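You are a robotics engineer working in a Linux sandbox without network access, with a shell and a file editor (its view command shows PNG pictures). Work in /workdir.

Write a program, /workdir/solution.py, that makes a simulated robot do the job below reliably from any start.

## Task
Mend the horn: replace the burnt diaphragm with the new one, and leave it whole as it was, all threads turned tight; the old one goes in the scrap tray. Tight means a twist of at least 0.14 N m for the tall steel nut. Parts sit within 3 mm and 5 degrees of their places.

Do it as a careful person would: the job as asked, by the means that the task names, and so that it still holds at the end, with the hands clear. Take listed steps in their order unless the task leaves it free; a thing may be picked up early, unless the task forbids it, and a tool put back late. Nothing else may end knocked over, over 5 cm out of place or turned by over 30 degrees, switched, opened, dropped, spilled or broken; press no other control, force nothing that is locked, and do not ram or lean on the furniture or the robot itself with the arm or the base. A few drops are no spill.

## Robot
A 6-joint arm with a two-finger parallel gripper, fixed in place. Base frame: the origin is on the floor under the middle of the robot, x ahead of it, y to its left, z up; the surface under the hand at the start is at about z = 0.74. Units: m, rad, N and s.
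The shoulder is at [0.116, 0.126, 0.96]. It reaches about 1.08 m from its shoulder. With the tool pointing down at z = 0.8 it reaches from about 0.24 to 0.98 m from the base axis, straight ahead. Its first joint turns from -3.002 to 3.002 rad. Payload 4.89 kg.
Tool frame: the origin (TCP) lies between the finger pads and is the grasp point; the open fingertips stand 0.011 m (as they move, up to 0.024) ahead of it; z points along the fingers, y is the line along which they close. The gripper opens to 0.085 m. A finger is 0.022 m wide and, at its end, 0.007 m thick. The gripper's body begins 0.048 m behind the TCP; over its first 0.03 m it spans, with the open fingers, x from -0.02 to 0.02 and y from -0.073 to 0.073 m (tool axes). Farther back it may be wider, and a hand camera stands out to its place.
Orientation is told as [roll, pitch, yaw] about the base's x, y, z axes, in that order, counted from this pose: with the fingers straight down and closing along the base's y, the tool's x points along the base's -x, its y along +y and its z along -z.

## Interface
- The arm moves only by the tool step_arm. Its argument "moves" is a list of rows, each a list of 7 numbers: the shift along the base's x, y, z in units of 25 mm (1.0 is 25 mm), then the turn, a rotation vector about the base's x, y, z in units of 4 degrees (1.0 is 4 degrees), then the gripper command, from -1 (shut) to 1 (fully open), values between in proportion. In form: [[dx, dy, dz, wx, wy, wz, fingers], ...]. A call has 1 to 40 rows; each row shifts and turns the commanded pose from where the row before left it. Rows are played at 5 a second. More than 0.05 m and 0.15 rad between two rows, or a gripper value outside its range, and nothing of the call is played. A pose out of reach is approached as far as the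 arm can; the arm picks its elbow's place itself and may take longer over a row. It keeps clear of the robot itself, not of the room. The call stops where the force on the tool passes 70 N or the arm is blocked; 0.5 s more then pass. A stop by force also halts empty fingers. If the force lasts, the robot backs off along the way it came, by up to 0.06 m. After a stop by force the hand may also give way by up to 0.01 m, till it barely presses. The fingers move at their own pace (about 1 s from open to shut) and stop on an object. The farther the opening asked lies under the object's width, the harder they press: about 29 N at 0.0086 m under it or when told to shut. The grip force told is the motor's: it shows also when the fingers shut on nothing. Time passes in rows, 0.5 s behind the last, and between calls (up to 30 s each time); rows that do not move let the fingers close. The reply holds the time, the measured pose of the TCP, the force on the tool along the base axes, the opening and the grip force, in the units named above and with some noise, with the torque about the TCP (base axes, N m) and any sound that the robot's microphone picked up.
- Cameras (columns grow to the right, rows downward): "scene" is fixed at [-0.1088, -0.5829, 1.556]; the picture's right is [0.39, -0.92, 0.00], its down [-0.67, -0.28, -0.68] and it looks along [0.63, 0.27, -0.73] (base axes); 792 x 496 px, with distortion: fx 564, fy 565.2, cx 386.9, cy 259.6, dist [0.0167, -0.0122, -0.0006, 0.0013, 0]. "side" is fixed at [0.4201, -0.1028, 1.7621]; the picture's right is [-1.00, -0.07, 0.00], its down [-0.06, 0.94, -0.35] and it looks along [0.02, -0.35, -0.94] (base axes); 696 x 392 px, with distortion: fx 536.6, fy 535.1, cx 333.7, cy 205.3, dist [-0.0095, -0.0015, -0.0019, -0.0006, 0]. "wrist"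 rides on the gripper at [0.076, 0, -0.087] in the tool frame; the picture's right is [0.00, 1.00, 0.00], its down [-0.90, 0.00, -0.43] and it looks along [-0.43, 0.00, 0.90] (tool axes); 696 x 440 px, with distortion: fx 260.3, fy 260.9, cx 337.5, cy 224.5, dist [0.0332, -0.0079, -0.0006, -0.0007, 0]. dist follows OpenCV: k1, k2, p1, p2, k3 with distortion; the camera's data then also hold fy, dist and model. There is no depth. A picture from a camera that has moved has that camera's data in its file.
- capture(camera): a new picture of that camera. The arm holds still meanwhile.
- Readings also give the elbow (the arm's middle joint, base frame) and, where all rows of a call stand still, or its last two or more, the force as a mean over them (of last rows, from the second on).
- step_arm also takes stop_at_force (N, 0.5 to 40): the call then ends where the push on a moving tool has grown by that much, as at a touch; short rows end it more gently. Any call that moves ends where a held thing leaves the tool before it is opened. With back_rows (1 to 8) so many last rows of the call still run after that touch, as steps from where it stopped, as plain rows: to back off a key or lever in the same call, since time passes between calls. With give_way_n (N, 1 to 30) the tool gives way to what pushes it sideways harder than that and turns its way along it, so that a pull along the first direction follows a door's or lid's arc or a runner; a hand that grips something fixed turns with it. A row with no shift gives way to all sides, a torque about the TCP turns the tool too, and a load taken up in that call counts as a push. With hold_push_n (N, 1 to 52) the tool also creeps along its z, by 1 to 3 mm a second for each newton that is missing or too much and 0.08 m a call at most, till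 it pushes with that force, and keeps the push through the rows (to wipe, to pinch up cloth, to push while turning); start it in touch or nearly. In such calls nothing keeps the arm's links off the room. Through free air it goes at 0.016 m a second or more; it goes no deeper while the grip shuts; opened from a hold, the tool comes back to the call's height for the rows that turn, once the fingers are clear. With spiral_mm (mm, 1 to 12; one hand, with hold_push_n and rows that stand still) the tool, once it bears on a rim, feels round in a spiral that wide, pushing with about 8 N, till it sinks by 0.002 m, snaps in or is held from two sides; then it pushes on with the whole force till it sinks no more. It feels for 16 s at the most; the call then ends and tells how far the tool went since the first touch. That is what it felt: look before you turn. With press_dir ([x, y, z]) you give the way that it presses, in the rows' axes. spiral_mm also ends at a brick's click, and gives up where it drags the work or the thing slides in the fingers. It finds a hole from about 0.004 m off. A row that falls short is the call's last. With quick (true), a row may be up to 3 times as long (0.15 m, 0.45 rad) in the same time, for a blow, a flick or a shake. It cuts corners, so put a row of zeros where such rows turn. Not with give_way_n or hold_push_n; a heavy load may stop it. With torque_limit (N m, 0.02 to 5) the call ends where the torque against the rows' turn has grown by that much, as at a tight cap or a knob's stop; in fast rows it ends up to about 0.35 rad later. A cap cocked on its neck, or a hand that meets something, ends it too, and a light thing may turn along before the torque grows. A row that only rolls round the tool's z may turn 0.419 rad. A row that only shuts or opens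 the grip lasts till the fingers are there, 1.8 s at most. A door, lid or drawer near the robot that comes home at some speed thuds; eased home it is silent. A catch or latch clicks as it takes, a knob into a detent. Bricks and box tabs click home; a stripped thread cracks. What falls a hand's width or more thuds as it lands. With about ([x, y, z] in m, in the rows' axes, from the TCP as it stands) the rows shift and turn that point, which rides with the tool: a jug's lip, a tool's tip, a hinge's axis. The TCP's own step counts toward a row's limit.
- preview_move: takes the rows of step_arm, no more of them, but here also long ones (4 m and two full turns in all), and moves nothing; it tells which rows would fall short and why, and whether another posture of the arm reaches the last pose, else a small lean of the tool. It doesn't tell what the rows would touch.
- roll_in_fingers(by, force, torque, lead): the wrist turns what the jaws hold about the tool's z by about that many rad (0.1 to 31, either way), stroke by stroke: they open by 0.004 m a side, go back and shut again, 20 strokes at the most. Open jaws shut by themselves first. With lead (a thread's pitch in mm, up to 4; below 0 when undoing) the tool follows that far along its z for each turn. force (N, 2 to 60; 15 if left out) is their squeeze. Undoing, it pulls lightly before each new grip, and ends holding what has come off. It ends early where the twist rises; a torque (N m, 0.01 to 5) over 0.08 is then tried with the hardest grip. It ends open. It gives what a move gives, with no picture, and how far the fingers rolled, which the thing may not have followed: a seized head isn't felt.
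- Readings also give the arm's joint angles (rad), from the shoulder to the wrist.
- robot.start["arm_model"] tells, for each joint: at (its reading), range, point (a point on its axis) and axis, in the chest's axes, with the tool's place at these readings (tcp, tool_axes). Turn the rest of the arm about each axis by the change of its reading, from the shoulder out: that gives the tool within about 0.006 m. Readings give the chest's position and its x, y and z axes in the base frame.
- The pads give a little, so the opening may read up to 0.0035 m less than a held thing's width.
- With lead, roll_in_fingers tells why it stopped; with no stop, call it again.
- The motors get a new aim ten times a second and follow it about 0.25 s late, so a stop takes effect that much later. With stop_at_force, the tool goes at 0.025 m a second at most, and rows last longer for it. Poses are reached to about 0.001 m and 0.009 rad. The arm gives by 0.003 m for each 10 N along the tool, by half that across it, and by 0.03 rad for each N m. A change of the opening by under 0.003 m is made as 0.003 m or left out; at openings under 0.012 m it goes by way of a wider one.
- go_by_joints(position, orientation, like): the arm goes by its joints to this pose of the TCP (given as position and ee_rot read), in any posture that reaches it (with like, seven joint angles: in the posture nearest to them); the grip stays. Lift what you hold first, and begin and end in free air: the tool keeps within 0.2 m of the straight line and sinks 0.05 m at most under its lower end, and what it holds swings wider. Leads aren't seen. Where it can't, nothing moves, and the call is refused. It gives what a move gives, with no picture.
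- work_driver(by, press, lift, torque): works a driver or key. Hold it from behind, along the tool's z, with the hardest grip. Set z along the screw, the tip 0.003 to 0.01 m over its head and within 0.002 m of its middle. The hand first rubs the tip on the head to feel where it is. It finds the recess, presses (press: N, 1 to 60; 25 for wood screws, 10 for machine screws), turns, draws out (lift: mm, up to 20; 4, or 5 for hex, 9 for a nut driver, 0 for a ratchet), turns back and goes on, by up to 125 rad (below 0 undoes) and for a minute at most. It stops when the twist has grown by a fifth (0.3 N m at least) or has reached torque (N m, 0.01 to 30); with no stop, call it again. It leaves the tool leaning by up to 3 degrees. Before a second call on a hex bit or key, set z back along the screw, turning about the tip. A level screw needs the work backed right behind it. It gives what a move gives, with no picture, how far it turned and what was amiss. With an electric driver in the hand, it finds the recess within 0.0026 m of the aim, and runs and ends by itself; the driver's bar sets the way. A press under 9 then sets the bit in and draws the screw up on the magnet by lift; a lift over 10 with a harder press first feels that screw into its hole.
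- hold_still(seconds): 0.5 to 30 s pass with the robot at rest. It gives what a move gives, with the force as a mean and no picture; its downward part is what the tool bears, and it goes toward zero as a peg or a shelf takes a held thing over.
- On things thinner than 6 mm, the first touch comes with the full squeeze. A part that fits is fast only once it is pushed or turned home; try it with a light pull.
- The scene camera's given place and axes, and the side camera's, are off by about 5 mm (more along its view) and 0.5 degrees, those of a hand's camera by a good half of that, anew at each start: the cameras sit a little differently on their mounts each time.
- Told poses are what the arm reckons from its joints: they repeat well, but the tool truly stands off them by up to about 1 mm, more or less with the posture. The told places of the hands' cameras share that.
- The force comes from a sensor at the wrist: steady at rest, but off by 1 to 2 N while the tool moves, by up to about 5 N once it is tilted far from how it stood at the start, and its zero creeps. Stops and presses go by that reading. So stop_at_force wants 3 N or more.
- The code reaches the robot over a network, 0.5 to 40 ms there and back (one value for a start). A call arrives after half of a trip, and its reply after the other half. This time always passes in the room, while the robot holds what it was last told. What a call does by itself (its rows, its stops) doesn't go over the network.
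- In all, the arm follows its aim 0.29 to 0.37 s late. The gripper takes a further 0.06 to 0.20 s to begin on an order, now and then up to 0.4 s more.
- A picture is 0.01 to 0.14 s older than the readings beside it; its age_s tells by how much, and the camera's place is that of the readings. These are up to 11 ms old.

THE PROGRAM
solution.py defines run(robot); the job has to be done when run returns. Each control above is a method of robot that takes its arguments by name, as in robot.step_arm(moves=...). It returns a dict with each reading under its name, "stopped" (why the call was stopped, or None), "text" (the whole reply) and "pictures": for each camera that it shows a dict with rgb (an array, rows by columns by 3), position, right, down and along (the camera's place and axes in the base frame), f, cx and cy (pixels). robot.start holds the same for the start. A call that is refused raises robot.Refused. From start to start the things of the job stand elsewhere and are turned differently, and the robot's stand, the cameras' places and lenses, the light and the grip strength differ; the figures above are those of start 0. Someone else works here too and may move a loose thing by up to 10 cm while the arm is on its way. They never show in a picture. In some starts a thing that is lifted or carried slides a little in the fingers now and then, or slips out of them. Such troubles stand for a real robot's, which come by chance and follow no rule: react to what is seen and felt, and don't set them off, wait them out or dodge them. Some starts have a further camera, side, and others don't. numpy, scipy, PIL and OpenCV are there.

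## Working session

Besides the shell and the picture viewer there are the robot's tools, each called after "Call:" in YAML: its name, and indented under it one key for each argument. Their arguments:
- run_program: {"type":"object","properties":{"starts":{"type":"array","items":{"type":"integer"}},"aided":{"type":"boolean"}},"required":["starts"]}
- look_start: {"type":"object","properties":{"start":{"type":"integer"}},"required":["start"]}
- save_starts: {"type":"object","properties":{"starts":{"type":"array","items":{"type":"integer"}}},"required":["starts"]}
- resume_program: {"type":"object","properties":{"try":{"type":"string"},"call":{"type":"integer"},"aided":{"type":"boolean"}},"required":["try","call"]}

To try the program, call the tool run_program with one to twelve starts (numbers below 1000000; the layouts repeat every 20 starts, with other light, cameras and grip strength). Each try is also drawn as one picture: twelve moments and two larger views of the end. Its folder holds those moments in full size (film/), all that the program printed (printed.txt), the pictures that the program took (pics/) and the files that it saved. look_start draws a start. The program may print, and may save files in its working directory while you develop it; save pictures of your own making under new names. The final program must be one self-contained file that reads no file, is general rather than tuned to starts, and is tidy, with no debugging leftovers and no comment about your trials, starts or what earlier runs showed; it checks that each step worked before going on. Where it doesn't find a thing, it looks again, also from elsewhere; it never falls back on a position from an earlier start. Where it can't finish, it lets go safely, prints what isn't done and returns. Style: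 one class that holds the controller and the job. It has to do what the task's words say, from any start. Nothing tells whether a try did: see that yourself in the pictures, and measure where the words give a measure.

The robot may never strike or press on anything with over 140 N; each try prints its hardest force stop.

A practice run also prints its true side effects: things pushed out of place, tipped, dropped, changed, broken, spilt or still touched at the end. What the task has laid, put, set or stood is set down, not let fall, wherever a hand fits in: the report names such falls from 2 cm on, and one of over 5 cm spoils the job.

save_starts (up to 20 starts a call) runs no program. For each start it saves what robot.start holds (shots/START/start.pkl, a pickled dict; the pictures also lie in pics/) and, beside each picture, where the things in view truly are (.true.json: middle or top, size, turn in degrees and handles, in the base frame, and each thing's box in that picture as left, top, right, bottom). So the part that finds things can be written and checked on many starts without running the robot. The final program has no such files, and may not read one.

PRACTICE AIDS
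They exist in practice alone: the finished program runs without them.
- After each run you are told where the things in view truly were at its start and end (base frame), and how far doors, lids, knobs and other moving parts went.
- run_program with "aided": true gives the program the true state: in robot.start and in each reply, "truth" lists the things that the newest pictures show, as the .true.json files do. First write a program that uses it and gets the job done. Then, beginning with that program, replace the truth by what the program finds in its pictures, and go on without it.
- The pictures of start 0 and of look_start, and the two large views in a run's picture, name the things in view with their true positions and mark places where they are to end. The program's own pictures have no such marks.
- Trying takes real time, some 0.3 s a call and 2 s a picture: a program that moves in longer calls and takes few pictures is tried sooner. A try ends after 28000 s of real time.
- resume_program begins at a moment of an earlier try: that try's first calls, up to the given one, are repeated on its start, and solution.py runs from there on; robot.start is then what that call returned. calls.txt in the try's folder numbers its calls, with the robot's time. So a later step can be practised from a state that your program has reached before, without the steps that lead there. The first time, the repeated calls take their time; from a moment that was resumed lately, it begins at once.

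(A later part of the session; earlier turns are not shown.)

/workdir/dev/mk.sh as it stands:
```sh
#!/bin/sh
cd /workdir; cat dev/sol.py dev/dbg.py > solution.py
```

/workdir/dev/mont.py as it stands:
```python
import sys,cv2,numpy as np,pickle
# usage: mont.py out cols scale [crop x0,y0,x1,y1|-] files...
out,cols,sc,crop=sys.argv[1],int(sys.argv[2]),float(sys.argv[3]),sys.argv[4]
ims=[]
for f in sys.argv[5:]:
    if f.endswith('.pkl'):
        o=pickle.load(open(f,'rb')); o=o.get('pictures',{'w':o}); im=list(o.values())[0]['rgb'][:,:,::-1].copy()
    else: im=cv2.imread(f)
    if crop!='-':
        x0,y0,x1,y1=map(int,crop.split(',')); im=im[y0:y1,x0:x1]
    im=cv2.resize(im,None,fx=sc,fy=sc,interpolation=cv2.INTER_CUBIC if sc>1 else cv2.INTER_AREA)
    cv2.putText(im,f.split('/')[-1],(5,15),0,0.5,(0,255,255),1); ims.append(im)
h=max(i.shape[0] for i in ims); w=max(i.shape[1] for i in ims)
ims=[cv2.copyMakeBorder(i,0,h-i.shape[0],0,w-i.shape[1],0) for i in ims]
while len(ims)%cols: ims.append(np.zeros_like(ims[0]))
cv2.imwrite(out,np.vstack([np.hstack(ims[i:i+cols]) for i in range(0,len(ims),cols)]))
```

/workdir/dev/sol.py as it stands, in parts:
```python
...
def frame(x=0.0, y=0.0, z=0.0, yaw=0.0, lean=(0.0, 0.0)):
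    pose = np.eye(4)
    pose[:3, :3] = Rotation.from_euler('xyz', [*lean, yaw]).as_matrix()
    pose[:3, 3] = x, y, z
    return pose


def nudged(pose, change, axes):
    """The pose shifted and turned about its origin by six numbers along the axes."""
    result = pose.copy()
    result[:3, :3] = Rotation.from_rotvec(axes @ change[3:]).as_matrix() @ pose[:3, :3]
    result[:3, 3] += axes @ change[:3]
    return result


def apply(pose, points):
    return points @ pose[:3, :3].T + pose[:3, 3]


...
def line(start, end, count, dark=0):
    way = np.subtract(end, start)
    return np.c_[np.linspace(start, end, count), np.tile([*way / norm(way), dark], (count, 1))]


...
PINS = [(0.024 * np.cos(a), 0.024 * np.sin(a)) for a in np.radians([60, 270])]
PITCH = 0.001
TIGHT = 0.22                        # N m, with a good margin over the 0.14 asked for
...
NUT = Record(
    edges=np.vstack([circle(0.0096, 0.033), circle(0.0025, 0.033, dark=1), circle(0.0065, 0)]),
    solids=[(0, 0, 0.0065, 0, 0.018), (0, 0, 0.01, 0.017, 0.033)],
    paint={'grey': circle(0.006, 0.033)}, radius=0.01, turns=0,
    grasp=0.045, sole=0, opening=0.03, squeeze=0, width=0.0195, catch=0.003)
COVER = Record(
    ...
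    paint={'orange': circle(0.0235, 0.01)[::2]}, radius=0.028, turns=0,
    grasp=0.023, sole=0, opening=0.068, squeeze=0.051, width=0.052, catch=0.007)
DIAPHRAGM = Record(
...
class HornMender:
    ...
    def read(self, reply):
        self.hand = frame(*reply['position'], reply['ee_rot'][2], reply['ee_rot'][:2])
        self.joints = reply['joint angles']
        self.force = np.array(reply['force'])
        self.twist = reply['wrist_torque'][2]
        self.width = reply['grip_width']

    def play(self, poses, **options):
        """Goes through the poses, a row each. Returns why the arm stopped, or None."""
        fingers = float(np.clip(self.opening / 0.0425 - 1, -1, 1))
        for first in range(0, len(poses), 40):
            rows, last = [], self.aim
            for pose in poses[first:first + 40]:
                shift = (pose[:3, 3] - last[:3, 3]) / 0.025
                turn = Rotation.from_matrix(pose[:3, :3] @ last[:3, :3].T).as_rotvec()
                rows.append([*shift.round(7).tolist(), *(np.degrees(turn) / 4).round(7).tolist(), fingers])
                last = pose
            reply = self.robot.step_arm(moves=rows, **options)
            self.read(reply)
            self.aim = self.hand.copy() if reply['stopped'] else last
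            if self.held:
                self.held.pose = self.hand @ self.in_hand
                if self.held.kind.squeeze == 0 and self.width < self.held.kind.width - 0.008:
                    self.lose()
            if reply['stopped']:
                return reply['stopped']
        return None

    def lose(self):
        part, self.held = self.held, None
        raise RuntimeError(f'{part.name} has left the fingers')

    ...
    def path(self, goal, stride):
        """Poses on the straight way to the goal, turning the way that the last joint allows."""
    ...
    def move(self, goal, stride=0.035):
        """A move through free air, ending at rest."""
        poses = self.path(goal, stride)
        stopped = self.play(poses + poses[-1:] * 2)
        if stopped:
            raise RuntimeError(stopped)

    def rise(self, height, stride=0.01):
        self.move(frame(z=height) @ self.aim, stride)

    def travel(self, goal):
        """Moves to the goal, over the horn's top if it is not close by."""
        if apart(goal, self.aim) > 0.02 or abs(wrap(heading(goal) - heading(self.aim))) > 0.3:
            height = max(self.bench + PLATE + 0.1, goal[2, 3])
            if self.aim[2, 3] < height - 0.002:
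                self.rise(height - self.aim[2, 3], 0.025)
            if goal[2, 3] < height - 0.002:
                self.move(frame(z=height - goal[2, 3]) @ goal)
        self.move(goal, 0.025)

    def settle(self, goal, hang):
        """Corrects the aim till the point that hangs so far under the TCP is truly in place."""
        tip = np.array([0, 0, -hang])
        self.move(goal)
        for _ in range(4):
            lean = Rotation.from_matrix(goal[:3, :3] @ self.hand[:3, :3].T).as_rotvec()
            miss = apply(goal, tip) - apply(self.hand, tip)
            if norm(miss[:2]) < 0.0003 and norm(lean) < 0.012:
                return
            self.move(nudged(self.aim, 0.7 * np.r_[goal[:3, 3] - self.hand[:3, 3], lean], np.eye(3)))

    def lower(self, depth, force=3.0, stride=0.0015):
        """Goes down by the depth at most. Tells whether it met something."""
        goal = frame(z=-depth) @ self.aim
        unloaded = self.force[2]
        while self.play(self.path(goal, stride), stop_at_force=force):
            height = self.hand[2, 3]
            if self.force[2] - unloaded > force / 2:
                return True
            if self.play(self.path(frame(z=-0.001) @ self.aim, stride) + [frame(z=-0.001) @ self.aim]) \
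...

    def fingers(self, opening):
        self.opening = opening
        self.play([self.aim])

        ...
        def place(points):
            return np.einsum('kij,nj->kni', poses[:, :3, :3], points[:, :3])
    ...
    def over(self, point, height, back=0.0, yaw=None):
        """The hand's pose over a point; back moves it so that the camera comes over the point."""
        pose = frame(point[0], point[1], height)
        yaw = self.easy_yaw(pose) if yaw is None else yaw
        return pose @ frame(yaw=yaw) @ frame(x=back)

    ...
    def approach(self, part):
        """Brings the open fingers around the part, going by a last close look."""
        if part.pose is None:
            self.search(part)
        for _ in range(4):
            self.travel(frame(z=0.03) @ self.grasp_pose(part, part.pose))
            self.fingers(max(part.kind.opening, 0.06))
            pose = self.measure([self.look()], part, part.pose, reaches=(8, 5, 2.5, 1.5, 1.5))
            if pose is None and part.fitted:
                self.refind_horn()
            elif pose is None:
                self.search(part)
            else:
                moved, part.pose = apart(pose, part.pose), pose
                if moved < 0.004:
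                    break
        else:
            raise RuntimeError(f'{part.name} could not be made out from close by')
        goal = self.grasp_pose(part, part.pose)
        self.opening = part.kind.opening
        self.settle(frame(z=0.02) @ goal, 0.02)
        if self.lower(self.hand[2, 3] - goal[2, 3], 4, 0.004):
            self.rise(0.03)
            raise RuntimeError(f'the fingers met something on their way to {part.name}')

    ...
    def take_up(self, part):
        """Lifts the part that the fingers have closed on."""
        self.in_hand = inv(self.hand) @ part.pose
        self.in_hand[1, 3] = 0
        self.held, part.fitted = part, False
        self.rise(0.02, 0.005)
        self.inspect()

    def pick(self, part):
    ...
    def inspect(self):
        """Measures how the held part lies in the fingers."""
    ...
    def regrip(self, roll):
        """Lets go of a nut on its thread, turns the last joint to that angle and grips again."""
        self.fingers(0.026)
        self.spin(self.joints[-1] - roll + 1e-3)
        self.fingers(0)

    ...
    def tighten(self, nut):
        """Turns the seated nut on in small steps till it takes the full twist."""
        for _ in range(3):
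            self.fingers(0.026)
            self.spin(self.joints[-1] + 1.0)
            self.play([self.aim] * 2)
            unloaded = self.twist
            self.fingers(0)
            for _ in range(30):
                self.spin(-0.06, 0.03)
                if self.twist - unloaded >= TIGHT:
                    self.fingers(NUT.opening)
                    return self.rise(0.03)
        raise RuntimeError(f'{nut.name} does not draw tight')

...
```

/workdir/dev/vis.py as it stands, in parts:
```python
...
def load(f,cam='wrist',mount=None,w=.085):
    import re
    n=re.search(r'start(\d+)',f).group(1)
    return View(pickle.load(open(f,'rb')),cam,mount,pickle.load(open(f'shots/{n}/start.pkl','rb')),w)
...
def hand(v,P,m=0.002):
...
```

```bash
cd /workdir && grep -v "joint angles" runs/014_start0/printed.txt | cut -c1-220; python dev/mont.py dev/a.png 3 0.8 - runs/014_start0/a0.pkl runs/014_start0/a1.pkl runs/014_start0/a2.pkl runs/014_start0/a3.pkl runs/014_start0/a4.pkl runs/014_start0/a5.pkl
```

```text
move t 460.0 p [0.5973, -0.3013, 0.8754] r [0.005, 0.003, -0.777] F [0.3, -0.1, 0.4] T [0.01, 0.03, 0.01] w 0.068 gf 0.0 stop None
move t 461.3 p [0.5974, -0.3013, 0.8756] r [0.005, 0.004, -0.785] F [0.4, 0.1, 1.0] T [-0.01, 0.03, 0.01] w 0.0561 gf 25.8 stop None
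move t 462.7 p [0.5974, -0.3013, 0.8756] r [0.005, 0.004, -0.785] F [0.4, -0.1, 0.9] T [0.0, 0.04, 0.01] w 0.0561 gf 25.8 stop None
   TRUE orange damping ring [0.597, -0.3, 0.858] [0.056, 0.056, 0.01] -135.0 0 [0.853, 0.863]
   TRUE burnt diaphragm [0.597, -0.3, 0.851] [0.056, 0.06, 0.018] -135.0 0 [0.842, 0.86]
move t 463.9 p [0.5972, -0.3014, 0.8773] r [0.005, 0.004, -0.785] F [0.7, 0.1, -0.2] T [0.0, 0.09, 0.01] w 0.0561 gf 25.7 stop None
move t 464.9 p [0.5974, -0.3012, 0.8793] r [0.005, 0.004, -0.785] F [0.0, 0.1, 0.0] T [0.01, 0.0, -0.01] w 0.0475 gf 3.3 stop None
move t 466.0 p [0.5972, -0.3013, 0.8812] r [0.005, 0.004, -0.785] F [0.2, -0.2, -0.2] T [0.04, 0.02, -0.01] w 0.0473 gf 3.0 stop None
move t 467.1 p [0.5973, -0.3015, 0.8834] r [0.005, 0.004, -0.785] F [0.4, 0.1, -0.4] T [-0.02, 0.05, 0.0] w 0.0473 gf 3.0 stop None
move t 468.2 p [0.5973, -0.3013, 0.8852] r [0.005, 0.004, -0.785] F [0.3, 0.0, -0.4] T [0.0, 0.04, 0.0] w 0.0473 gf 3.0 stop None
move t 469.2 p [0.5974, -0.3012, 0.8875] r [0.005, 0.004, -0.785] F [0.3, 0.1, -0.1] T [-0.02, 0.04, -0.01] w 0.0473 gf 2.7 stop None
   TRUE orange damping ring [0.597, -0.3, 0.87] [0.056, 0.056, 0.01] -135.0 1 [0.864, 0.876]
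   TRUE burnt diaphragm [0.597, -0.301, 0.851] [0.056, 0.06, 0.018] -135.0 0 [0.842, 0.86]
move t 471.1 p [0.5971, -0.3012, 0.9072] r [0.005, 0.004, -0.785] F [0.1, 0.0, -0.3] T [0.0, 0.01, -0.01] w 0.0473 gf 3.3 stop None
   TRUE orange damping ring [0.597, -0.3, 0.89] [0.056, 0.056, 0.01] -135.0 1 [0.884, 0.895]
   TRUE burnt diaphragm [0.597, -0.301, 0.851] [0.056, 0.06, 0.018] -135.0 0 [0.842, 0.86]
move t 472.5 p [0.5971, -0.3009, 0.9476] r [0.005, 0.004, -0.785] F [0.1, 0.0, -0.1] T [0.01, 0.01, -0.02] w 0.0473 gf 2.5 stop None
move t 474.5 p [0.4473, -0.2007, 0.9475] r [0.005, 0.004, -0.785] F [0.5, -0.3, 0.2] T [0.06, 0.04, 0.02] w 0.0473 gf 2.6 stop None
   TRUE orange damping ring [0.447, -0.2, 0.93] [0.056, 0.056, 0.01] -135.0 1 [0.924, 0.935]
   TRUE burnt diaphragm [0.597, -0.301, 0.851] [0.056, 0.06, 0.018] -135.0 0 [0.842, 0.86]
move t 475.6 p [0.4474, -0.2008, 0.9475] r [0.005, 0.004, -0.785] F [0.5, -0.3, 0.1] T [0.06, 0.07, 0.01] w 0.042 gf 6.6 stop None
   TRUE orange damping ring [0.447, -0.2, 0.927] [0.056, 0.056, 0.01] -135.0 1 [0.921, 0.932]
   TRUE burnt diaphragm [0.597, -0.301, 0.851] [0.056, 0.06, 0.018] -135.0 0 [0.842, 0.86]
move t 477.4 p [0.4474, -0.2008, 0.9475] r [0.005, 0.004, -0.785] F [0.6, -0.4, -0.1] T [0.06, 0.07, 0.01] w 0.0356 gf 15.9 stop None
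   TRUE orange damping ring [0.447, -0.2, 0.925] [0.056, 0.056, 0.01] -135.0 1 [0.92, 0.931]
   TRUE burnt diaphragm [0.597, -0.301, 0.851] [0.056, 0.06, 0.018] -135.0 0 [0.842, 0.86]
```

View /workdir/dev/a.png

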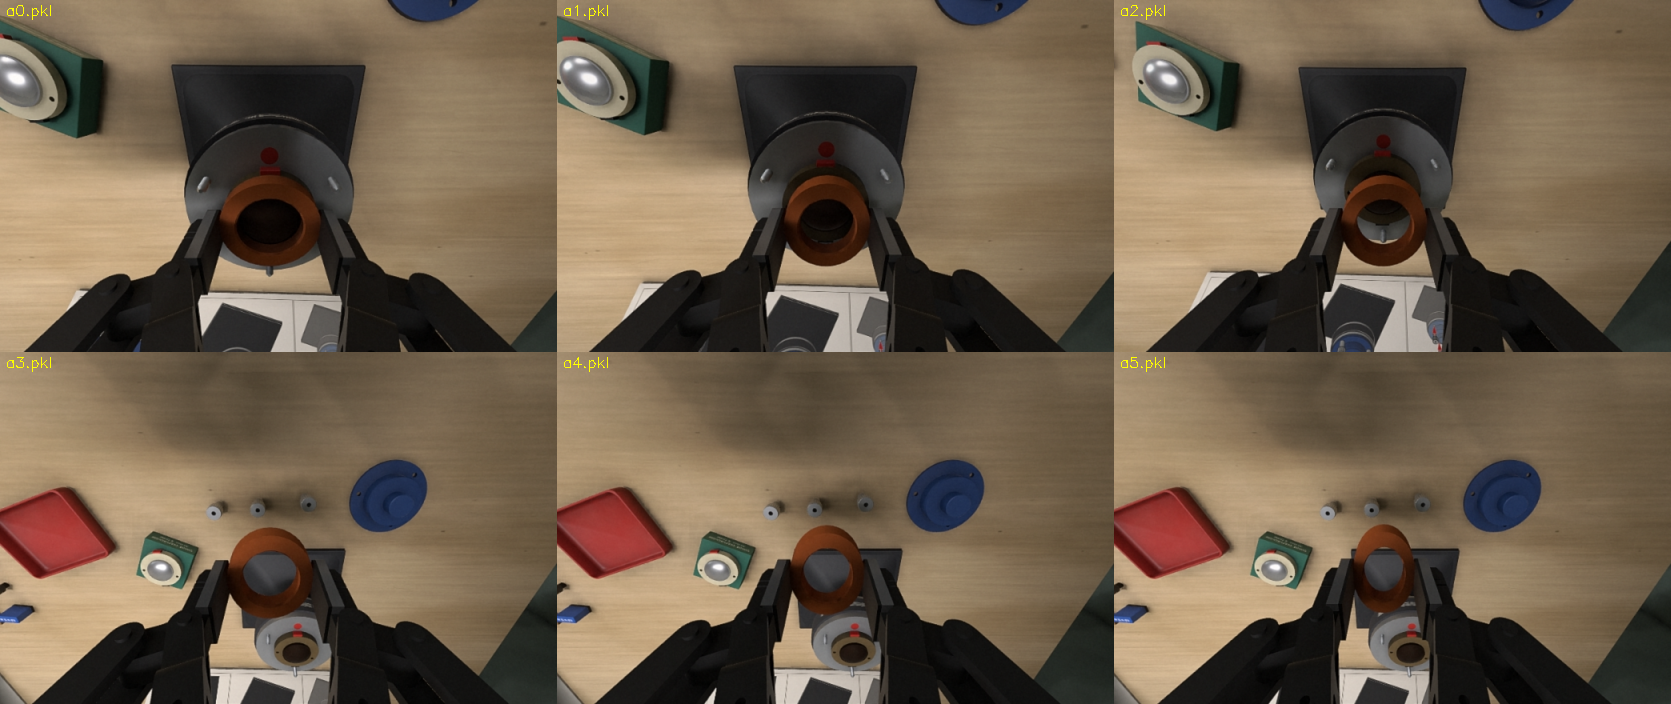

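```bash
cd /workdir && awk '/take_off \[.the cover/,/take_off \[.the foam/' runs/013_start2/log.txt | sed -E 's/newdia[^;]*;//; s/tallnut[^;]*;//g; s/hornbod.*//' | cut -c1-230; python - <<'EOF'
import pickle
o=pickle.load(open('runs/014_start0/a3.pkl','rb'))
for t in o['truth']: print(t)
EOF
```

```text
===== take_off ['the cover']
238 413.9 move<rise<travel<approach 8 p [0.6336, -0.096, 0.9448] r [0.0, 0.024, -0.391] q -0.007 F [-0.6, 0.6, 0.0] Tz 0.01 w 0.0597 0.1
239 416.0 move<travel<approach<pick 7 p [0.7386, -0.2297, 0.9447] r [0.0, 0.002, -0.792] q 0.279 F [-1.1, 0.5, -0.2] Tz 0.02 w 0.0597 0.2
240 417.3 move<travel<approach<pick 3 p [0.7385, -0.2297, 0.9231] r [0.0, 0.002, -0.792] q 0.278 F [-0.5, 1.0, 0.3] Tz 0.04 w 0.0597 0.1
241 418.1 fingers<approach<pick<take_off 1 p [0.7385, -0.2297, 0.9232] r [0.0, 0.002, -0.792] q 0.278 F [-0.3, 0.7, 0.5] Tz 0.04 w 0.0597 0.0
242 418.1 CAPTURE approach<pick<take_off<logged  bluecov [0.739, -0.23, 0.864] y-135.0 t0;    
   FIT cover measure<approach<pick GOOD shape 0.71 col 0.98 seen 0.93 d [ 1.26 -0.2   0.  ] [0.   0.   1.03] tilt 0.0 ERR [ 0.17 -0.57 -0.2 ] yaw 0.9 tilt 0
   FIT cover measure<approach<pick GOOD shape 0.70 col 0.98 seen 0.93 d [0.01 0.   0.  ] [ 0.  0. -0.] tilt 0.0 ERR [ 0.18 -0.58 -0.2 ] yaw 0.9 tilt 0
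243 419.5 move<settle<approach<pick 3 p [0.7399, -0.2299, 0.9133] r [0.0, 0.002, -0.775] q 0.26 F [-0.6, 0.4, -0.2] Tz 0.0 w 0.0456 0.0
244 420.7 move<settle<approach<pick 3 p [0.7396, -0.2308, 0.9133] r [0.0, 0.002, -0.766] q 0.251 F [-0.6, 0.8, -0.3] Tz 0.01 w 0.0456 0.1
245 422.0 move<settle<approach<pick 3 p [0.7386, -0.2307, 0.9134] r [0.0, 0.002, -0.766] q 0.251 F [-0.4, 0.5, -0.3] Tz 0.02 w 0.0456 0.1
246 423.3 move<settle<approach<pick 3 p [0.7386, -0.2307, 0.9134] r [0.0, 0.002, -0.775] q 0.26 F [-0.5, 0.6, -0.4] Tz 0.02 w 0.0456 0.1
247 424.5 move<settle<approach<pick 3 p [0.74, -0.2303, 0.9128] r [0.0, 0.002, -0.766] q 0.251 F [-0.7, 0.2, -0.2] Tz 0.02 w 0.0456 0.0
248 426.2 lower<approach<pick<take_off 5 p [0.7397, -0.2304, 0.8933] r [0.0, 0.002, -0.766] q 0.251 F [-0.3, 0.4, -0.1] Tz 0.0 w 0.0456 0.1
249 427.7 fingers<close_on<pick<take_off 1 p [0.7394, -0.2306, 0.8934] r [-0.002, 0.002, -0.768] q 0.253 F [-1.4, -0.8, -0.1] Tz -0.01 w 0.03 26.7
250 429.7 move<rise<take_up<pick 7 p [0.7394, -0.2303, 0.9132] r [0.0, 0.002, -0.766] q 0.251 F [-0.3, 0.4, -1.5] Tz -0.03 w 0.03 26.9
251 429.7 CAPTURE inspect<take_up<pick<take_off  bluecov [0.739, -0.229, 0.884] y-134.0 t0;    
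   FIT cover inspect<take_up<pick GOOD shape 0.75 col 1.00 seen 0.70 d [ 0.08  0.38 -0.61] [ 0.2  -0.48 -0.69] tilt 0.6 ERR [ 0.41 -0.93 -1.01] yaw -0.6 tilt 0
252 431.2 move<rise<travel<park 4 p [0.7394, -0.2302, 0.9447] r [0.0, 0.002, -0.766] q 0.251 F [-0.4, 0.6, -1.5] Tz -0.02 w 0.03 26.8
253 434.1 move<travel<park<take_off 11 p [0.7532, -0.0231, 0.9446] r [0.0, 0.005, -0.232] q 0.005 F [-1.0, 0.4, -0.9] Tz 0.01 w 0.03 27.1
254 434.1 CAPTURE park<take_off<logged  orangerin [0.739, -0.23, 0.858] y-135.0 t0; bluecov [0.752, -0.022, 0.914] y-107.0 t0;    burntdia [0.739, -0.229, 0.851] y-135.0 t0; 
255 435.6 move<travel<set_down<park 4 p [0.7144, -0.0148, 0.9449] r [-0.009, 0.016, -0.232] q 0.007 F [0.0, 0.7, -0.8] Tz 0.03 w 0.03 26.8
256 437.9 move<travel<set_down<park 8 p [0.7148, -0.0149, 0.8004] r [-0.009, 0.016, -0.232] q 0.007 F [-0.9, 0.2, -1.5] Tz 0.02 w 0.03 27.2
257 437.9 CAPTURE inspect<set_down<park<take_off  bluecov [0.713, -0.014, 0.769] y-107.0 t1;    
   FIT cover inspect<set_down<park GOOD shape 0.81 col 0.90 seen 0.71 d [-0.14 -0.4  -1.59] [-0.01 -0.04 -2.99] tilt 0.4 ERR [ 0.89 -1.09 -0.39] yaw -0.0 tilt 1
258 439.2 move<set_down<park<take_off 3 p [0.7149, -0.0139, 0.7939] r [-0.009, 0.016, -0.183] q -0.04 F [-0.4, 0.4, -1.3] Tz 0.0 w 0.03 26.4
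259 440.8 lower<set_down<park<take_off 9 p [0.7151, -0.0139, 0.7905] r [-0.007, 0.016, -0.183] q -0.042 F [-0.8, 0.5, 0.1] Tz 0.0 w 0.03 26.8 !! ["stopped in row 6: the force on the tool changed by as much as was asked; the comman
260 441.9 lower<set_down<park<take_off 2 p [0.7151, -0.0139, 0.7905] r [-0.007, 0.016, -0.183] q -0.042 F [-0.6, 0.9, 0.1] Tz 0.0 w 0.03 27.1
261 443.1 fingers<let_go<set_down<park 1 p [0.7152, -0.014, 0.7896] r [-0.007, 0.016, -0.183] q -0.042 F [-0.4, 0.6, 0.3] Tz -0.01 w 0.046 0.0
262 445.0 move<rise<let_go<set_down 6 p [0.715, -0.0137, 0.8199] r [-0.007, 0.016, -0.183] q -0.042 F [-1.0, 0.7, -0.8] Tz 0.01 w 0.046 0.2
263 446.3 fingers<set_down<park<take_off 1 p [0.715, -0.0137, 0.8199] r [-0.007, 0.016, -0.183] q -0.042 F [-1.1, 0.9, -0.7] Tz 0.01 w 0.06 0.1
264 446.3 CAPTURE set_down<park<take_off<logged  bluecov [0.714, -0.013, 0.759] y-104.0 t0;    
   FIT cover measure<set_down<park GOOD shape 0.78 col 1.00 seen 0.94 d [0.33 0.28 0.  ] [ 0.    0.   -0.33] tilt 0.0 ERR [ 0.5  -0.89 -0.2 ] yaw -0.3 tilt 0
   FIT cover measure<set_down<park GOOD shape 0.78 col 1.00 seen 0.94 d [0. 0. 0.] [ 0.    0.   -0.58] tilt 0.0 ERR [ 0.51 -0.89 -0.2 ] yaw -0.3 tilt 0
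===== take_off ['the foam ring']
{'name': 'new diaphragm', 'centre': [0.412, -0.386, 0.773], 'size': [0.056, 0.06, 0.018], 'yaw': -135.0, 'tilt': 0, 'foot_top_z': [0.764, 0.782]}
{'name': 'orange damping ring', 'centre': [0.447, -0.2, 0.93], 'size': [0.056, 0.056, 0.01], 'yaw': -135.0, 'tilt': 1, 'foot_top_z': [0.924, 0.935]}
{'name': 'blue rear cover', 'centre': [0.572, -0.09, 0.759], 'size': [0.102, 0.102, 0.038], 'yaw': -115.0, 'tilt': 0, 'foot_top_z': [0.74, 0.778]}
{'name': 'tall steel nut', 'centre': [0.449, -0.222, 0.756], 'size': [0.02, 0.02, 0.033], 'yaw': 112.0, 'tilt': 0, 'foot_top_z': [0.74, 0.773]}
{'name': 'tall steel nut', 'centre': [0.49, -0.17, 0.756], 'size': [0.02, 0.02, 0.033], 'yaw': 120.0, 'tilt': 0, 'foot_top_z': [0.74, 0.773]}
{'name': 'tall steel nut', 'centre': [0.411, -0.265, 0.756], 'size': [0.02, 0.02, 0.033], 'yaw': 104.0, 'tilt': 0, 'foot_top_z': [0.74, 0.773]}
{'name': 'burnt diaphragm', 'centre': [0.597, -0.301, 0.851], 'size': [0.056, 0.06, 0.018], 'yaw': -135.0, 'tilt': 0, 'foot_top_z': [0.842, 0.86]}
{'name': 'scrap tray', 'top': [0.273, -0.462, 0.744], 'size': [0.124, 0.099], 'yaw': -116.0}
{'name': 'horn body', 'centre': [0.597, -0.3, 0.799], 'size': [0.17, 0.17, 0.118], 'yaw': -135.0, 'tilt': 0, 'foot_top_z': [0.74, 0.858]}
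{'name': 'green spares carton', 'centre': [0.412, -0.386, 0.752], 'size': [0.07, 0.07, 0.024], 'yaw': -160.0, 'tilt': 0, 'foot_top_z': [0.74, 0.764]}
{'name': 'scrap tray', 'centre': [0.273, -0.462, 0.751], 'size': [0.13, 0.105, 0.022], 'yaw': -116.0, 'tilt': 0, 'foot_top_z': [0.74, 0.762]}
```

```bash
cd /workdir && cp dev/sol.py dev/sol_v1.py && python - <<'EOF'
import re
s=open('dev/sol.py').read()
def rep(a,b,c=1):
    global s
    assert s.count(a)>=1,a
    assert c!=1 or s.count(a)==1,(s.count(a),a)
    s=s.replace(a,b)
rep("PITCH = 0.001","PITCH = 0.0008")
rep("grasp=0.045, sole=0, opening=0.03,","grasp=0.045, sole=0, opening=0.026,")
rep("opening=0.068, squeeze=0.051, width=0.052,","opening=0.068, squeeze=0.046, width=0.052,")
rep("'the foam ring'","'the damping ring'")
rep("""        self.width = reply['grip_width']
""","""        self.width = reply['grip_width']
        self.grip = reply['grip_force']
""")
rep("""                shift = (pose[:3, 3] - last[:3, 3]) / 0.025
                turn = Rotation.from_matrix(pose[:3, :3] @ last[:3, :3].T).as_rotvec()
                rows.append([*shift.round(7).tolist(), *(np.degrees(turn) / 4).round(7).tolist(), fingers])
                last = pose
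""","""                # The arm rounds each row, so each takes up what the one before left over.
                shift = (pose[:3, 3] - last[:3, 3]).round(4)
                turn = Rotation.from_matrix(pose[:3, :3] @ last[:3, :3].T).as_rotvec().round(3)
                rows.append([*(shift / 0.025).tolist(), *(np.degrees(turn) / 4).tolist(), fingers])
                last = nudged(last, np.r_[shift, turn], np.eye(3))
""")
rep("""                if self.held.kind.squeeze == 0 and self.width < self.held.kind.width - 0.008:
                    self.lose()
""","""                if self.width < self.held.kind.width - 0.008 or self.grip < 0.6:
                    self.lose()
""")
rep("""        self.move(goal, 0.025)

    def settle""","""        self.move(goal, 0.025)
        if norm((self.hand - goal)[:3, 3]) > 0.0012 or abs(self.hand - goal).max() > 0.015:
            self.aim = self.hand.copy()
            self.move(goal)

    def settle""")
a=s.index("    def settle("); b=s.index("    def fingers(")
s=s[:a]+'''    def settle(self, goal, hang):
        """Corrects the aim till the point that hangs so far under the TCP is truly in place."""
        tip = np.array([0, 0, -hang])
        self.move(goal)
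        for _ in range(3):
            x, y, _ = apply(goal, tip) - apply(self.hand, tip)
            if np.hypot(x, y) < 0.00035:
                return
            self.move(frame(0.6 * x, 0.6 * y) @ self.aim)

    def lower(self, depth, force=3.0, stride=0.0015):
        """Goes down by the depth at most. Tells whether it met something."""
        aim = self.aim
        if not self.play(self.path(frame(z=-depth) @ aim, stride), stop_at_force=force):
            return False
        self.aim = frame(z=self.hand[2, 3] - aim[2, 3]) @ aim
        return True

'''+s[b:]
rep("""        self.settle(frame(z=0.02) @ goal, 0.02)
        if self.lower(self.hand[2, 3] - goal[2, 3], 4, 0.004):""","""        self.move(frame(z=0.02) @ goal)
        if self.lower(0.02, 4, 0.004):""")
rep("""        self.rise(0.02, 0.005)
        self.inspect()
""","""        self.play(self.path(frame(z=0.006) @ self.aim, 0.001))
        self.rise(0.014, 0.005)
        self.inspect()
""")
rep("self.fingers(0.026)","self.fingers(NUT.opening)",0)
open('dev/sol.py','w').write(s)
d=open('dev/dbg.py').read().replace("'foam'","'damping'")
open('dev/dbg.py','w').write(d)
EOF
sh dev/mk.sh
```

```text
(no output)
```

Call:
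run_program:
  starts: [0,1,2,9]
  aided: true

```text
start 0: the program ran to its end; ended at 410 s after 235 calls; force stops 5, the hardest at 110 N; side effects: none; picture: runs/015_start0/film.png
truly, at the start (base frame, m): new diaphragm middle [0.412, -0.386, 0.773], turned -135.0 degrees; blue rear cover middle [0.597, -0.3, 0.864], turned -135.0 degrees; tall steel nut middle [0.626, -0.33, 0.866], turned -135.0 degrees; tall steel nut middle [0.608, -0.259, 0.866], turned -135.0 degrees; tall steel nut middle [0.556, -0.311, 0.866], turned -135.0 degrees; scrap tray top [0.273, -0.462, 0.744], turned -116.0 degrees; horn body middle [0.597, -0.3, 0.799], turned -135.0 degrees
truly, at the end (base frame, m): new diaphragm middle [0.412, -0.386, 0.773], turned -135.0 degrees; blue rear cover middle [0.598, -0.3, 0.864], turned -135.0 degrees; tall steel nut middle [0.446, -0.218, 0.756], turned 153.0 degrees; tall steel nut middle [0.485, -0.169, 0.756], turned 165.0 degrees; tall steel nut middle [0.406, -0.265, 0.756], turned 148.0 degrees; scrap tray top [0.273, -0.462, 0.744], turned -116.0 degrees; horn body middle [0.597, -0.3, 0.799], turned -135.0 degrees; horn tweeter leaflet middle [0.765, -0.567, 0.873], turned -138.0 degrees; green spares carton middle [0.412, -0.386, 0.752], turned -160.0 degrees
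Trying again: the cover has left the fingers
Trying again: stopped in row 6: the force on the tool passed its limit at 82 N (the readings are from after the stop); the commanded pose is now the measured one
Trying again: stopped in row 3: the force on the tool passed its limit at 85 N (the readings are from after the stop); the commanded pose is now the measured one
Trying again: stopped in row 3: the force on the tool passed its limit at 85 N (the readings are from after the stop); the commanded pose is now the measured one
Trying again: stopped in row 3: the force on the tool passed its limit at 84 N (the readings are from after the stop); the commanded pose is now the measured one
Trying again: stopped in row 3: the force on the tool passed its limit at 110 N (the readings are from after the stop); the commanded pose is now the measured one
Stopped: stopped in row 3: the force on the tool passed its limit at 110 N (the readings are from after the stop); the commanded pose is now the measured one. Not done: taking off the cover, taking off the damping ring, scrapping the burnt diaphragm, putting on the new diaphragm, putting on the damping ring, putting on the cover, screwing on nut 1, screwing on nut 2, screwing on nut 3, checking nut 1, checking nut 2, checking nut 3

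start 1: the program ran to its end; ended at 1084 s after 610 calls; force stops 0; side effects: none; picture: runs/015_start1/film.png
truly, at the start (base frame, m): new diaphragm middle [0.499, 0.159, 0.773], turned -89.0 degrees; blue rear cover middle [0.584, 0.31, 0.864], turned -90.0 degrees; tall steel nut middle [0.626, 0.31, 0.866], turned -90.0 degrees; tall steel nut middle [0.563, 0.347, 0.866], turned -90.0 degrees; tall steel nut middle [0.563, 0.274, 0.866], turned -90.0 degrees; scrap tray top [0.562, -0.011, 0.744], turned -81.0 degrees; rubber pad middle [0.536, -0.23, 0.762], turned -90.0 degrees; black thumb nut middle [0.519, -0.158, 0.75], turned -90.0 degrees; black thumb nut middle [0.566, -0.158, 0.75], turned -90.0 degrees; clamp disc middle [0.622, -0.23, 0.762], turned -90.0 degrees; disc rest middle [0.579, -0.23, 0.75], turned -90.0 degrees; blue relay middle [0.616, -0.152, 0.753], turned -98.0 degrees; ring transformer middle [0.539, -0.325, 0.755], turned -90.0 degrees; wing nut middle [0.619, -0.325, 0.748], turned -60.0 degrees; scrap tray middle [0.562, -0.011, 0.751], turned -81.0 degrees
truly, at the end (base frame, m): new diaphragm middle [0.586, 0.31, 0.851], turned -89.0 degrees; blue rear cover middle [0.585, 0.31, 0.864], turned -91.0 degrees; tall steel nut middle [0.627, 0.31, 0.866], turned -175.0 degrees; tall steel nut middle [0.564, 0.346, 0.866], turned 17.0 degrees; tall steel nut middle [0.564, 0.274, 0.866], turned 0.0 degrees; burnt diaphragm middle [0.562, -0.011, 0.753], turned -106.0 degrees; scrap tray top [0.562, -0.011, 0.744], turned -81.0 degrees; horn body middle [0.585, 0.31, 0.799], turned -90.0 degrees; green spares carton middle [0.499, 0.159, 0.752], turned -114.0 degrees; scrap tray middle [0.562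, -0.011, 0.751], turned -81.0 degrees
The horn is mended.

start 2: the program ran to its end; ended at 603 s after 369 calls; force stops 0; side effects: none; picture: runs/015_start2/film.png
truly, at the start (base frame, m): new diaphragm middle [0.604, -0.392, 0.773], turned -86.0 degrees; blue rear cover middle [0.738, -0.229, 0.864], turned -135.0 degrees; tall steel nut middle [0.768, -0.259, 0.866], turned -135.0 degrees; tall steel nut middle [0.749, -0.189, 0.866], turned -135.0 degrees; tall steel nut middle [0.698, -0.24, 0.866], turned -135.0 degrees; scrap tray top [0.411, -0.389, 0.744], turned -141.0 degrees; rubber pad middle [0.322, -0.577, 0.762], turned -135.0 degrees; black thumb nut middle [0.361, -0.514, 0.75], turned -135.0 degrees; black thumb nut middle [0.395, -0.547, 0.75], turned -135.0 degrees; scrap tray middle [0.411, -0.389, 0.751], turned -141.0 degrees; ring transformer middle [0.257, -0.646, 0.755], turned -135.0 degrees; disc rest middle [0.353, -0.607, 0.75], turned -135.0 degrees; clamp disc middle [0.383, -0.638, 0.762], turned -135.0 degrees; blue relay middle [0.434, -0.578, 0.753], turned -143.0 degrees; wing nut middle [0.314, -0.703, 0.748], turned -105.0 degrees
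truly, at the end (base frame, m): new diaphragm middle [0.739, -0.229, 0.851], turned -135.0 degrees; orange damping ring middle [0.498, -0.216, 0.745], turned 28.0 degrees; blue rear cover middle [0.712, -0.013, 0.759], turned -101.0 degrees; tall steel nut middle [0.592, -0.139, 0.756], turned 129.0 degrees; tall steel nut middle [0.556, -0.184, 0.756], turned 147.0 degrees; tall steel nut middle [0.631, -0.094, 0.756], turned 135.0 degrees; burnt diaphragm middle [0.412, -0.388, 0.753], turned -153.0 degrees; scrap tray top [0.411, -0.389, 0.744], turned -141.0 degrees; scrap tray middle [0.411, -0.389, 0.751], turned -141.0 degrees; horn body middle [0.739, -0.229, 0.799], turned -135.0 degrees; green spares carton middle [0.605, -0.392, 0.752], turned -111.0 degrees; black thumb nut middle [0.361, -0.514, 0.75], turned -135.0 degrees
Trying again: the fingers did not close on the damping ring
Trying again: the fingers did not close on the damping ring
Trying again: the fingers did not close on the damping ring
Trying again: the fingers did not close on the damping ring
Trying again: the fingers did not close on the damping ring
Trying again: the fingers did not close on the damping ring
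Stopped: the fingers did not close on the damping ring. Not done: putting on the damping ring, putting on the cover, screwing on nut 1, screwing on nut 2, screwing on nut 3, checking nut 1, checking nut 2, checking nut 3

start 9: the program ran to its end; ended at 896 s after 590 calls; force stops 2, the hardest at 83 N; side effects: none; picture: runs/015_start9/film.png
truly, at the start (base frame, m): new diaphragm middle [0.589, 0.083, 0.773], turned -49.0 degrees; blue rear cover middle [0.584, 0.26, 0.864], turned -90.0 degrees; tall steel nut middle [0.626, 0.26, 0.866], turned -90.0 degrees; tall steel nut middle [0.563, 0.296, 0.866], turned -90.0 degrees; tall steel nut middle [0.563, 0.224, 0.866], turned -90.0 degrees; scrap tray top [0.469, -0.066, 0.744], turned -107.0 degrees; horn body middle [0.584, 0.26, 0.799], turned -90.0 degrees; green spares carton middle [0.589, 0.083, 0.752], turned -74.0 degrees; scrap tray middle [0.469, -0.066, 0.751], turned -107.0 degrees; horn tweeter leaflet middle [0.879, 0.176, 0.873], turned -76.0 degrees
truly, at the end (base frame, m): new diaphragm middle [0.629, 0.271, 0.851], turned -87.0 degrees; blue rear cover middle [0.629, 0.27, 0.864], turned -87.0 degrees; tall steel nut middle [0.671, 0.272, 0.869], turned 89.0 degrees; tall steel nut middle [0.412, 0.254, 0.756], turned -128.0 degrees; tall steel nut middle [0.431, 0.145, 0.756], turned -135.0 degrees; burnt diaphragm middle [0.469, -0.066, 0.753], turned -118.0 degrees; scrap tray top [0.469, -0.066, 0.744], turned -107.0 degrees; horn tweeter leaflet middle [0.948, 0.202, 0.873], turned -90.0 degrees; green spares carton middle [0.589, 0.083, 0.752], turned -74.0 degrees
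Trying again: nut 1 does not draw tight
Trying again: stopped in row 4: the held thing left the tool; the commanded pose is now the measured one
Trying again: nut 1 has left the fingers
Trying again: nut 1 could not be made out from close by
Trying again: stopped in row 6: the force on the tool passed its limit at 83 N (the readings are from after the stop); the commanded pose is now the measured one
Trying again: stopped in row 4: the force on the tool passed its limit at 78 N (the readings are from after the stop); the commanded pose is now the measured one
Stopped: stopped in row 4: the force on the tool passed its limit at 78 N (the readings are from after the stop); the commanded pose is now the measured one. Not done: screwing on nut 1, screwing on nut 2, screwing on nut 3, checking nut 1, checking nut 2, checking nut 3
Trying again: stopped in row 3: the held thing left the tool; the commanded pose is now the measured one
```

```bash
cd /workdir && cat > dev/lg.sh <<'EOF'
#!/bin/sh
# lg.sh run from to [keep]: compact log between two call numbers
python - "$@" <<'PY'
import sys,re
run,a,b=sys.argv[1],int(sys.argv[2]),int(sys.argv[3]); keep=sys.argv[4].split(',') if len(sys.argv)>4 else []
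n=0
for l in open(f'/workdir/runs/{run}/log.txt'):
    l=l.rstrip(); m=re.match(r'(\d+) ',l)
    if m: n=int(m[1])
    if not a<=n<=b: continue
    if 'CAPTURE' in l:
        head=l.split(' ')[:4]; ts=l.split(' ',4)[4].split('; ') if len(l.split(' '))>4 else []
        l=' '.join(head)+' '+'; '.join(t for t in ts if any(k in t for k in keep))
    l=re.sub(r'<(logged|take_off|<genexpr>)','',l); l=re.sub(r"; the commanded pose[^'\"]*(row's line[^\"]*)?",'',l); l=l.replace('the force on the tool changed by as much as was asked','touch').replace(', ',' ')
    print(l[:240])
PY
EOF
chmod +x dev/lg.sh; grep -n "=====\|TROUBLE" runs/015_start0/log.txt | cut -c1-120; dev/lg.sh 015_start0 195 222 blue,hornb
```

```text
1:===== survey []
32:===== search ['the new diaphragm']
45:===== take_off ['nut 1']
108:===== take_off ['nut 2']
173:===== take_off ['nut 3']
239:===== take_off ['the cover']
255:TROUBLE RuntimeError('the cover has left the fingers')
270:TROUBLE RuntimeError('stopped in row 6: the force on the tool passed its limit at 82 N (the readings are from after 
272:TROUBLE RuntimeError('stopped in row 3: the force on the tool passed its limit at 85 N (the readings are from after 
274:TROUBLE RuntimeError('stopped in row 3: the force on the tool passed its limit at 85 N (the readings are from after 
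276:TROUBLE RuntimeError('stopped in row 3: the force on the tool passed its limit at 84 N (the readings are from after 
278:TROUBLE RuntimeError('stopped in row 3: the force on the tool passed its limit at 110 N (the readings are from after
279:===== <lambda> []
195 354.2 take_up<unscrew 7 p [0.5566 -0.3113 0.9091] r [0.0 0.002 2.061] q -2.852 F [0.5 0.2 -0.7] Tz -0.03 w 0.0185 29.2
196 355.9 move<rise<take_up<unscrew 5 p [0.5568 -0.3116 0.9226] r [0.0 0.002 2.061] q -2.852 F [0.3 -0.3 -0.5] Tz -0.01 w 0.0185 29.0
197 355.9 CAPTURE inspect<take_up<unscrew bluecov [0.598 -0.3 0.864] y-135.0 t0; hornbod [0.597 -0.3 0.799] y-135.0 t0
   FIT steel nut inspect<take_up<unscrew GOOD shape 0.65 col 1.00 seen 0.84 d [ 1.82 -0.3  -0.76] [ 0.07 -0.91 -0.  ] tilt 0.8 ERR [-0.62 -0.12 -0.67] yaw 67.1 tilt 0
198 357.3 move<rise<travel<park 3 p [0.5566 -0.3105 0.9447] r [0.0 0.002 2.061] q -2.85 F [0.2 0.0 -0.6] Tz -0.01 w 0.0185 29.3
199 362.7 move<travel<park 24 p [0.4299 -0.2979 0.9449] r [0.0 -0.002 -0.96] q -0.003 F [0.4 0.3 -0.1] Tz 0.02 w 0.0185 29.1
200 362.7 CAPTURE park bluecov [0.598 -0.3 0.864] y-135.0 t0; hornbod [0.597 -0.3 0.799] y-135.0 t0; bluerel [0.293 -0.649 0.753] y-143.0 t0
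201 364.3 move<travel<set_down<park 4 p [0.4068 -0.2645 0.9447] r [-0.002 0.014 -0.965] q 0.002 F [-0.1 -0.2 -0.6] Tz 0.01 w 0.0185 28.8
202 366.6 move<travel<set_down<park 8 p [0.4066 -0.2633 0.7976] r [-0.002 0.014 -0.965] q 0.003 F [-0.3 -0.3 0.3] Tz 0.02 w 0.0185 29.0
203 367.8 move<travel<set_down<park 3 p [0.4066 -0.2655 0.7975] r [-0.002 0.014 -0.965] q 0.0 F [0.1 0.0 -0.3] Tz 0.01 w 0.0185 28.7
204 367.8 CAPTURE inspect<set_down<park bluecov [0.598 -0.3 0.864] y-135.0 t0; hornbod [0.597 -0.3 0.799] y-135.0 t0; bluerel [0.293 -0.649 0.753] y-143.0 t0
   FIT steel nut inspect<set_down<park GOOD shape 0.78 col 1.00 seen 0.82 d [ 0.92  0.89 -0.78] [-0.11  0.9   0.  ] tilt 0.8 ERR [ 1.37 -2.11 -1.56] yaw 66.7 tilt 1
205 369.2 move<set_down<park 3 p [0.4049 -0.2643 0.7907] r [-0.004 0.005 -0.965] q 0.0 F [0.2 -0.4 0.1] Tz 0.0 w 0.0185 28.7
206 371.0 lower<set_down<park 9 p [0.4052 -0.2649 0.7849] r [-0.004 0.005 -0.965] q 0.0 F [0.4 0.3 1.0] Tz 0.02 w 0.0185 29.1 !! ["stopped in row 6: touch's line as far along as the tool got"]
207 372.1 fingers<let_go<set_down<park 1 p [0.4051 -0.2649 0.7849] r [0.006 0.003 -0.965] q -0.007 F [0.2 0.1 0.6] Tz 0.01 w 0.0255 0.1
208 374.0 move<rise<let_go<set_down 6 p [0.4049 -0.2643 0.815] r [0.006 0.003 -0.965] q -0.005 F [0.2 -0.2 0.0] Tz 0.0 w 0.0255 0.1
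209 375.2 fingers<set_down<park 1 p [0.4049 -0.2643 0.815] r [0.006 0.003 -0.965] q -0.005 F [0.0 -0.4 -0.1] Tz 0.0 w 0.0596 0.1
210 375.2 CAPTURE set_down<park bluecov [0.598 -0.3 0.864] y-135.0 t0; hornbod [0.597 -0.3 0.799] y-135.0 t0; bluerel [0.293 -0.649 0.753] y-143.0 t0
   FIT steel nut measure<set_down<park GOOD shape 0.70 col 1.00 seen 0.84 d [-1.29  0.2   0.  ] [0. 0. 0.] tilt 0.0 ERR [ 0.39 -0.57  0.4 ] yaw 66.7 tilt 0
===== take_off ['the cover']
211 377.6 move<rise<travel<approach 8 p [0.4048 -0.264 0.9451] r [0.006 0.003 -0.963] q -0.005 F [0.3 -0.1 -0.3] Tz 0.0 w 0.0596 0.1
212 379.9 move<travel<approach<pick 8 p [0.5974 -0.3015 0.945] r [0.004 0.003 -0.794] q 0.063 F [0.1 -0.3 0.4] Tz 0.0 w 0.0596 0.0
213 381.1 move<travel<approach<pick 3 p [0.5974 -0.3014 0.9235] r [0.004 0.003 -0.794] q 0.063 F [0.2 -0.1 0.4] Tz 0.03 w 0.0596 0.0
214 382.0 fingers<approach<pick 1 p [0.5974 -0.3014 0.9237] r [0.004 0.002 -0.794] q 0.063 F [-0.1 -0.1 0.6] Tz 0.01 w 0.0596 0.0
215 382.0 CAPTURE approach<pick bluecov [0.598 -0.3 0.864] y-135.0 t0; hornbod [0.597 -0.3 0.799] y-135.0 t0
   FIT cover measure<approach<pick GOOD shape 0.74 col 0.95 seen 0.94 d [1.14 0.57 0.  ] [ 0.    0.   -0.77] tilt 0.0 ERR [ 0.3  -1.04 -0.1 ] yaw -1.1 tilt 0
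   FIT cover measure<approach<pick GOOD shape 0.74 col 0.96 seen 0.94 d [-0.01  0.01  0.  ] [0.   0.   0.87] tilt 0.0 ERR [ 0.3  -1.02 -0.1 ] yaw -1.4 tilt 0
216 383.4 move<approach<pick 3 p [0.5986 -0.3022 0.9134] r [0.003 0.003 -0.809] q 0.079 F [0.4 -0.1 0.3] Tz 0.03 w 0.0455 0.0
217 385.3 lower<approach<pick 6 p [0.5983 -0.3019 0.8935] r [0.003 0.003 -0.809] q 0.079 F [0.2 0.0 0.7] Tz 0.02 w 0.0455 0.1
218 386.8 fingers<close_on<pick 1 p [0.5983 -0.3019 0.8935] r [0.003 0.004 -0.811] q 0.079 F [0.2 -0.1 0.7] Tz 0.01 w 0.0299 29.1
219 388.9 take_up<pick 7 p [0.5983 -0.3021 0.899] r [0.003 0.003 -0.81] q 0.079 F [0.7 0.0 -1.2] Tz 0.0 w 0.0299 28.7
220 390.5 move<rise<take_up<pick 5 p [0.5983 -0.3019 0.9135] r [0.003 0.003 -0.81] q 0.079 F [0.1 0.1 -1.4] Tz -0.02 w 0.0299 28.4
221 390.5 CAPTURE inspect<take_up<pick bluecov [0.598 -0.3 0.884] y-135.0 t0; hornbod [0.597 -0.3 0.799] y-135.0 t0
   FIT cover inspect<take_up<pick GOOD shape 0.79 col 0.90 seen 0.70 d [ 0.21  0.2  -0.7 ] [ 0.08 -0.5   1.27] tilt 0.6 ERR [ 0.14 -1.27 -0.8 ] yaw -0.0 tilt 0
222 391.6 move<rise<travel<park 4 p [0.5982 -0.3016 0.9448] r [0.003 0.002 -0.81] q 0.079 F [0.2 -0.4 -0.1] Tz -0.01 w 0.0 8.9 !! ['stopped in row 4: the held thing left the tool']
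TROUBLE RuntimeError('the cover has left the fingers')
```

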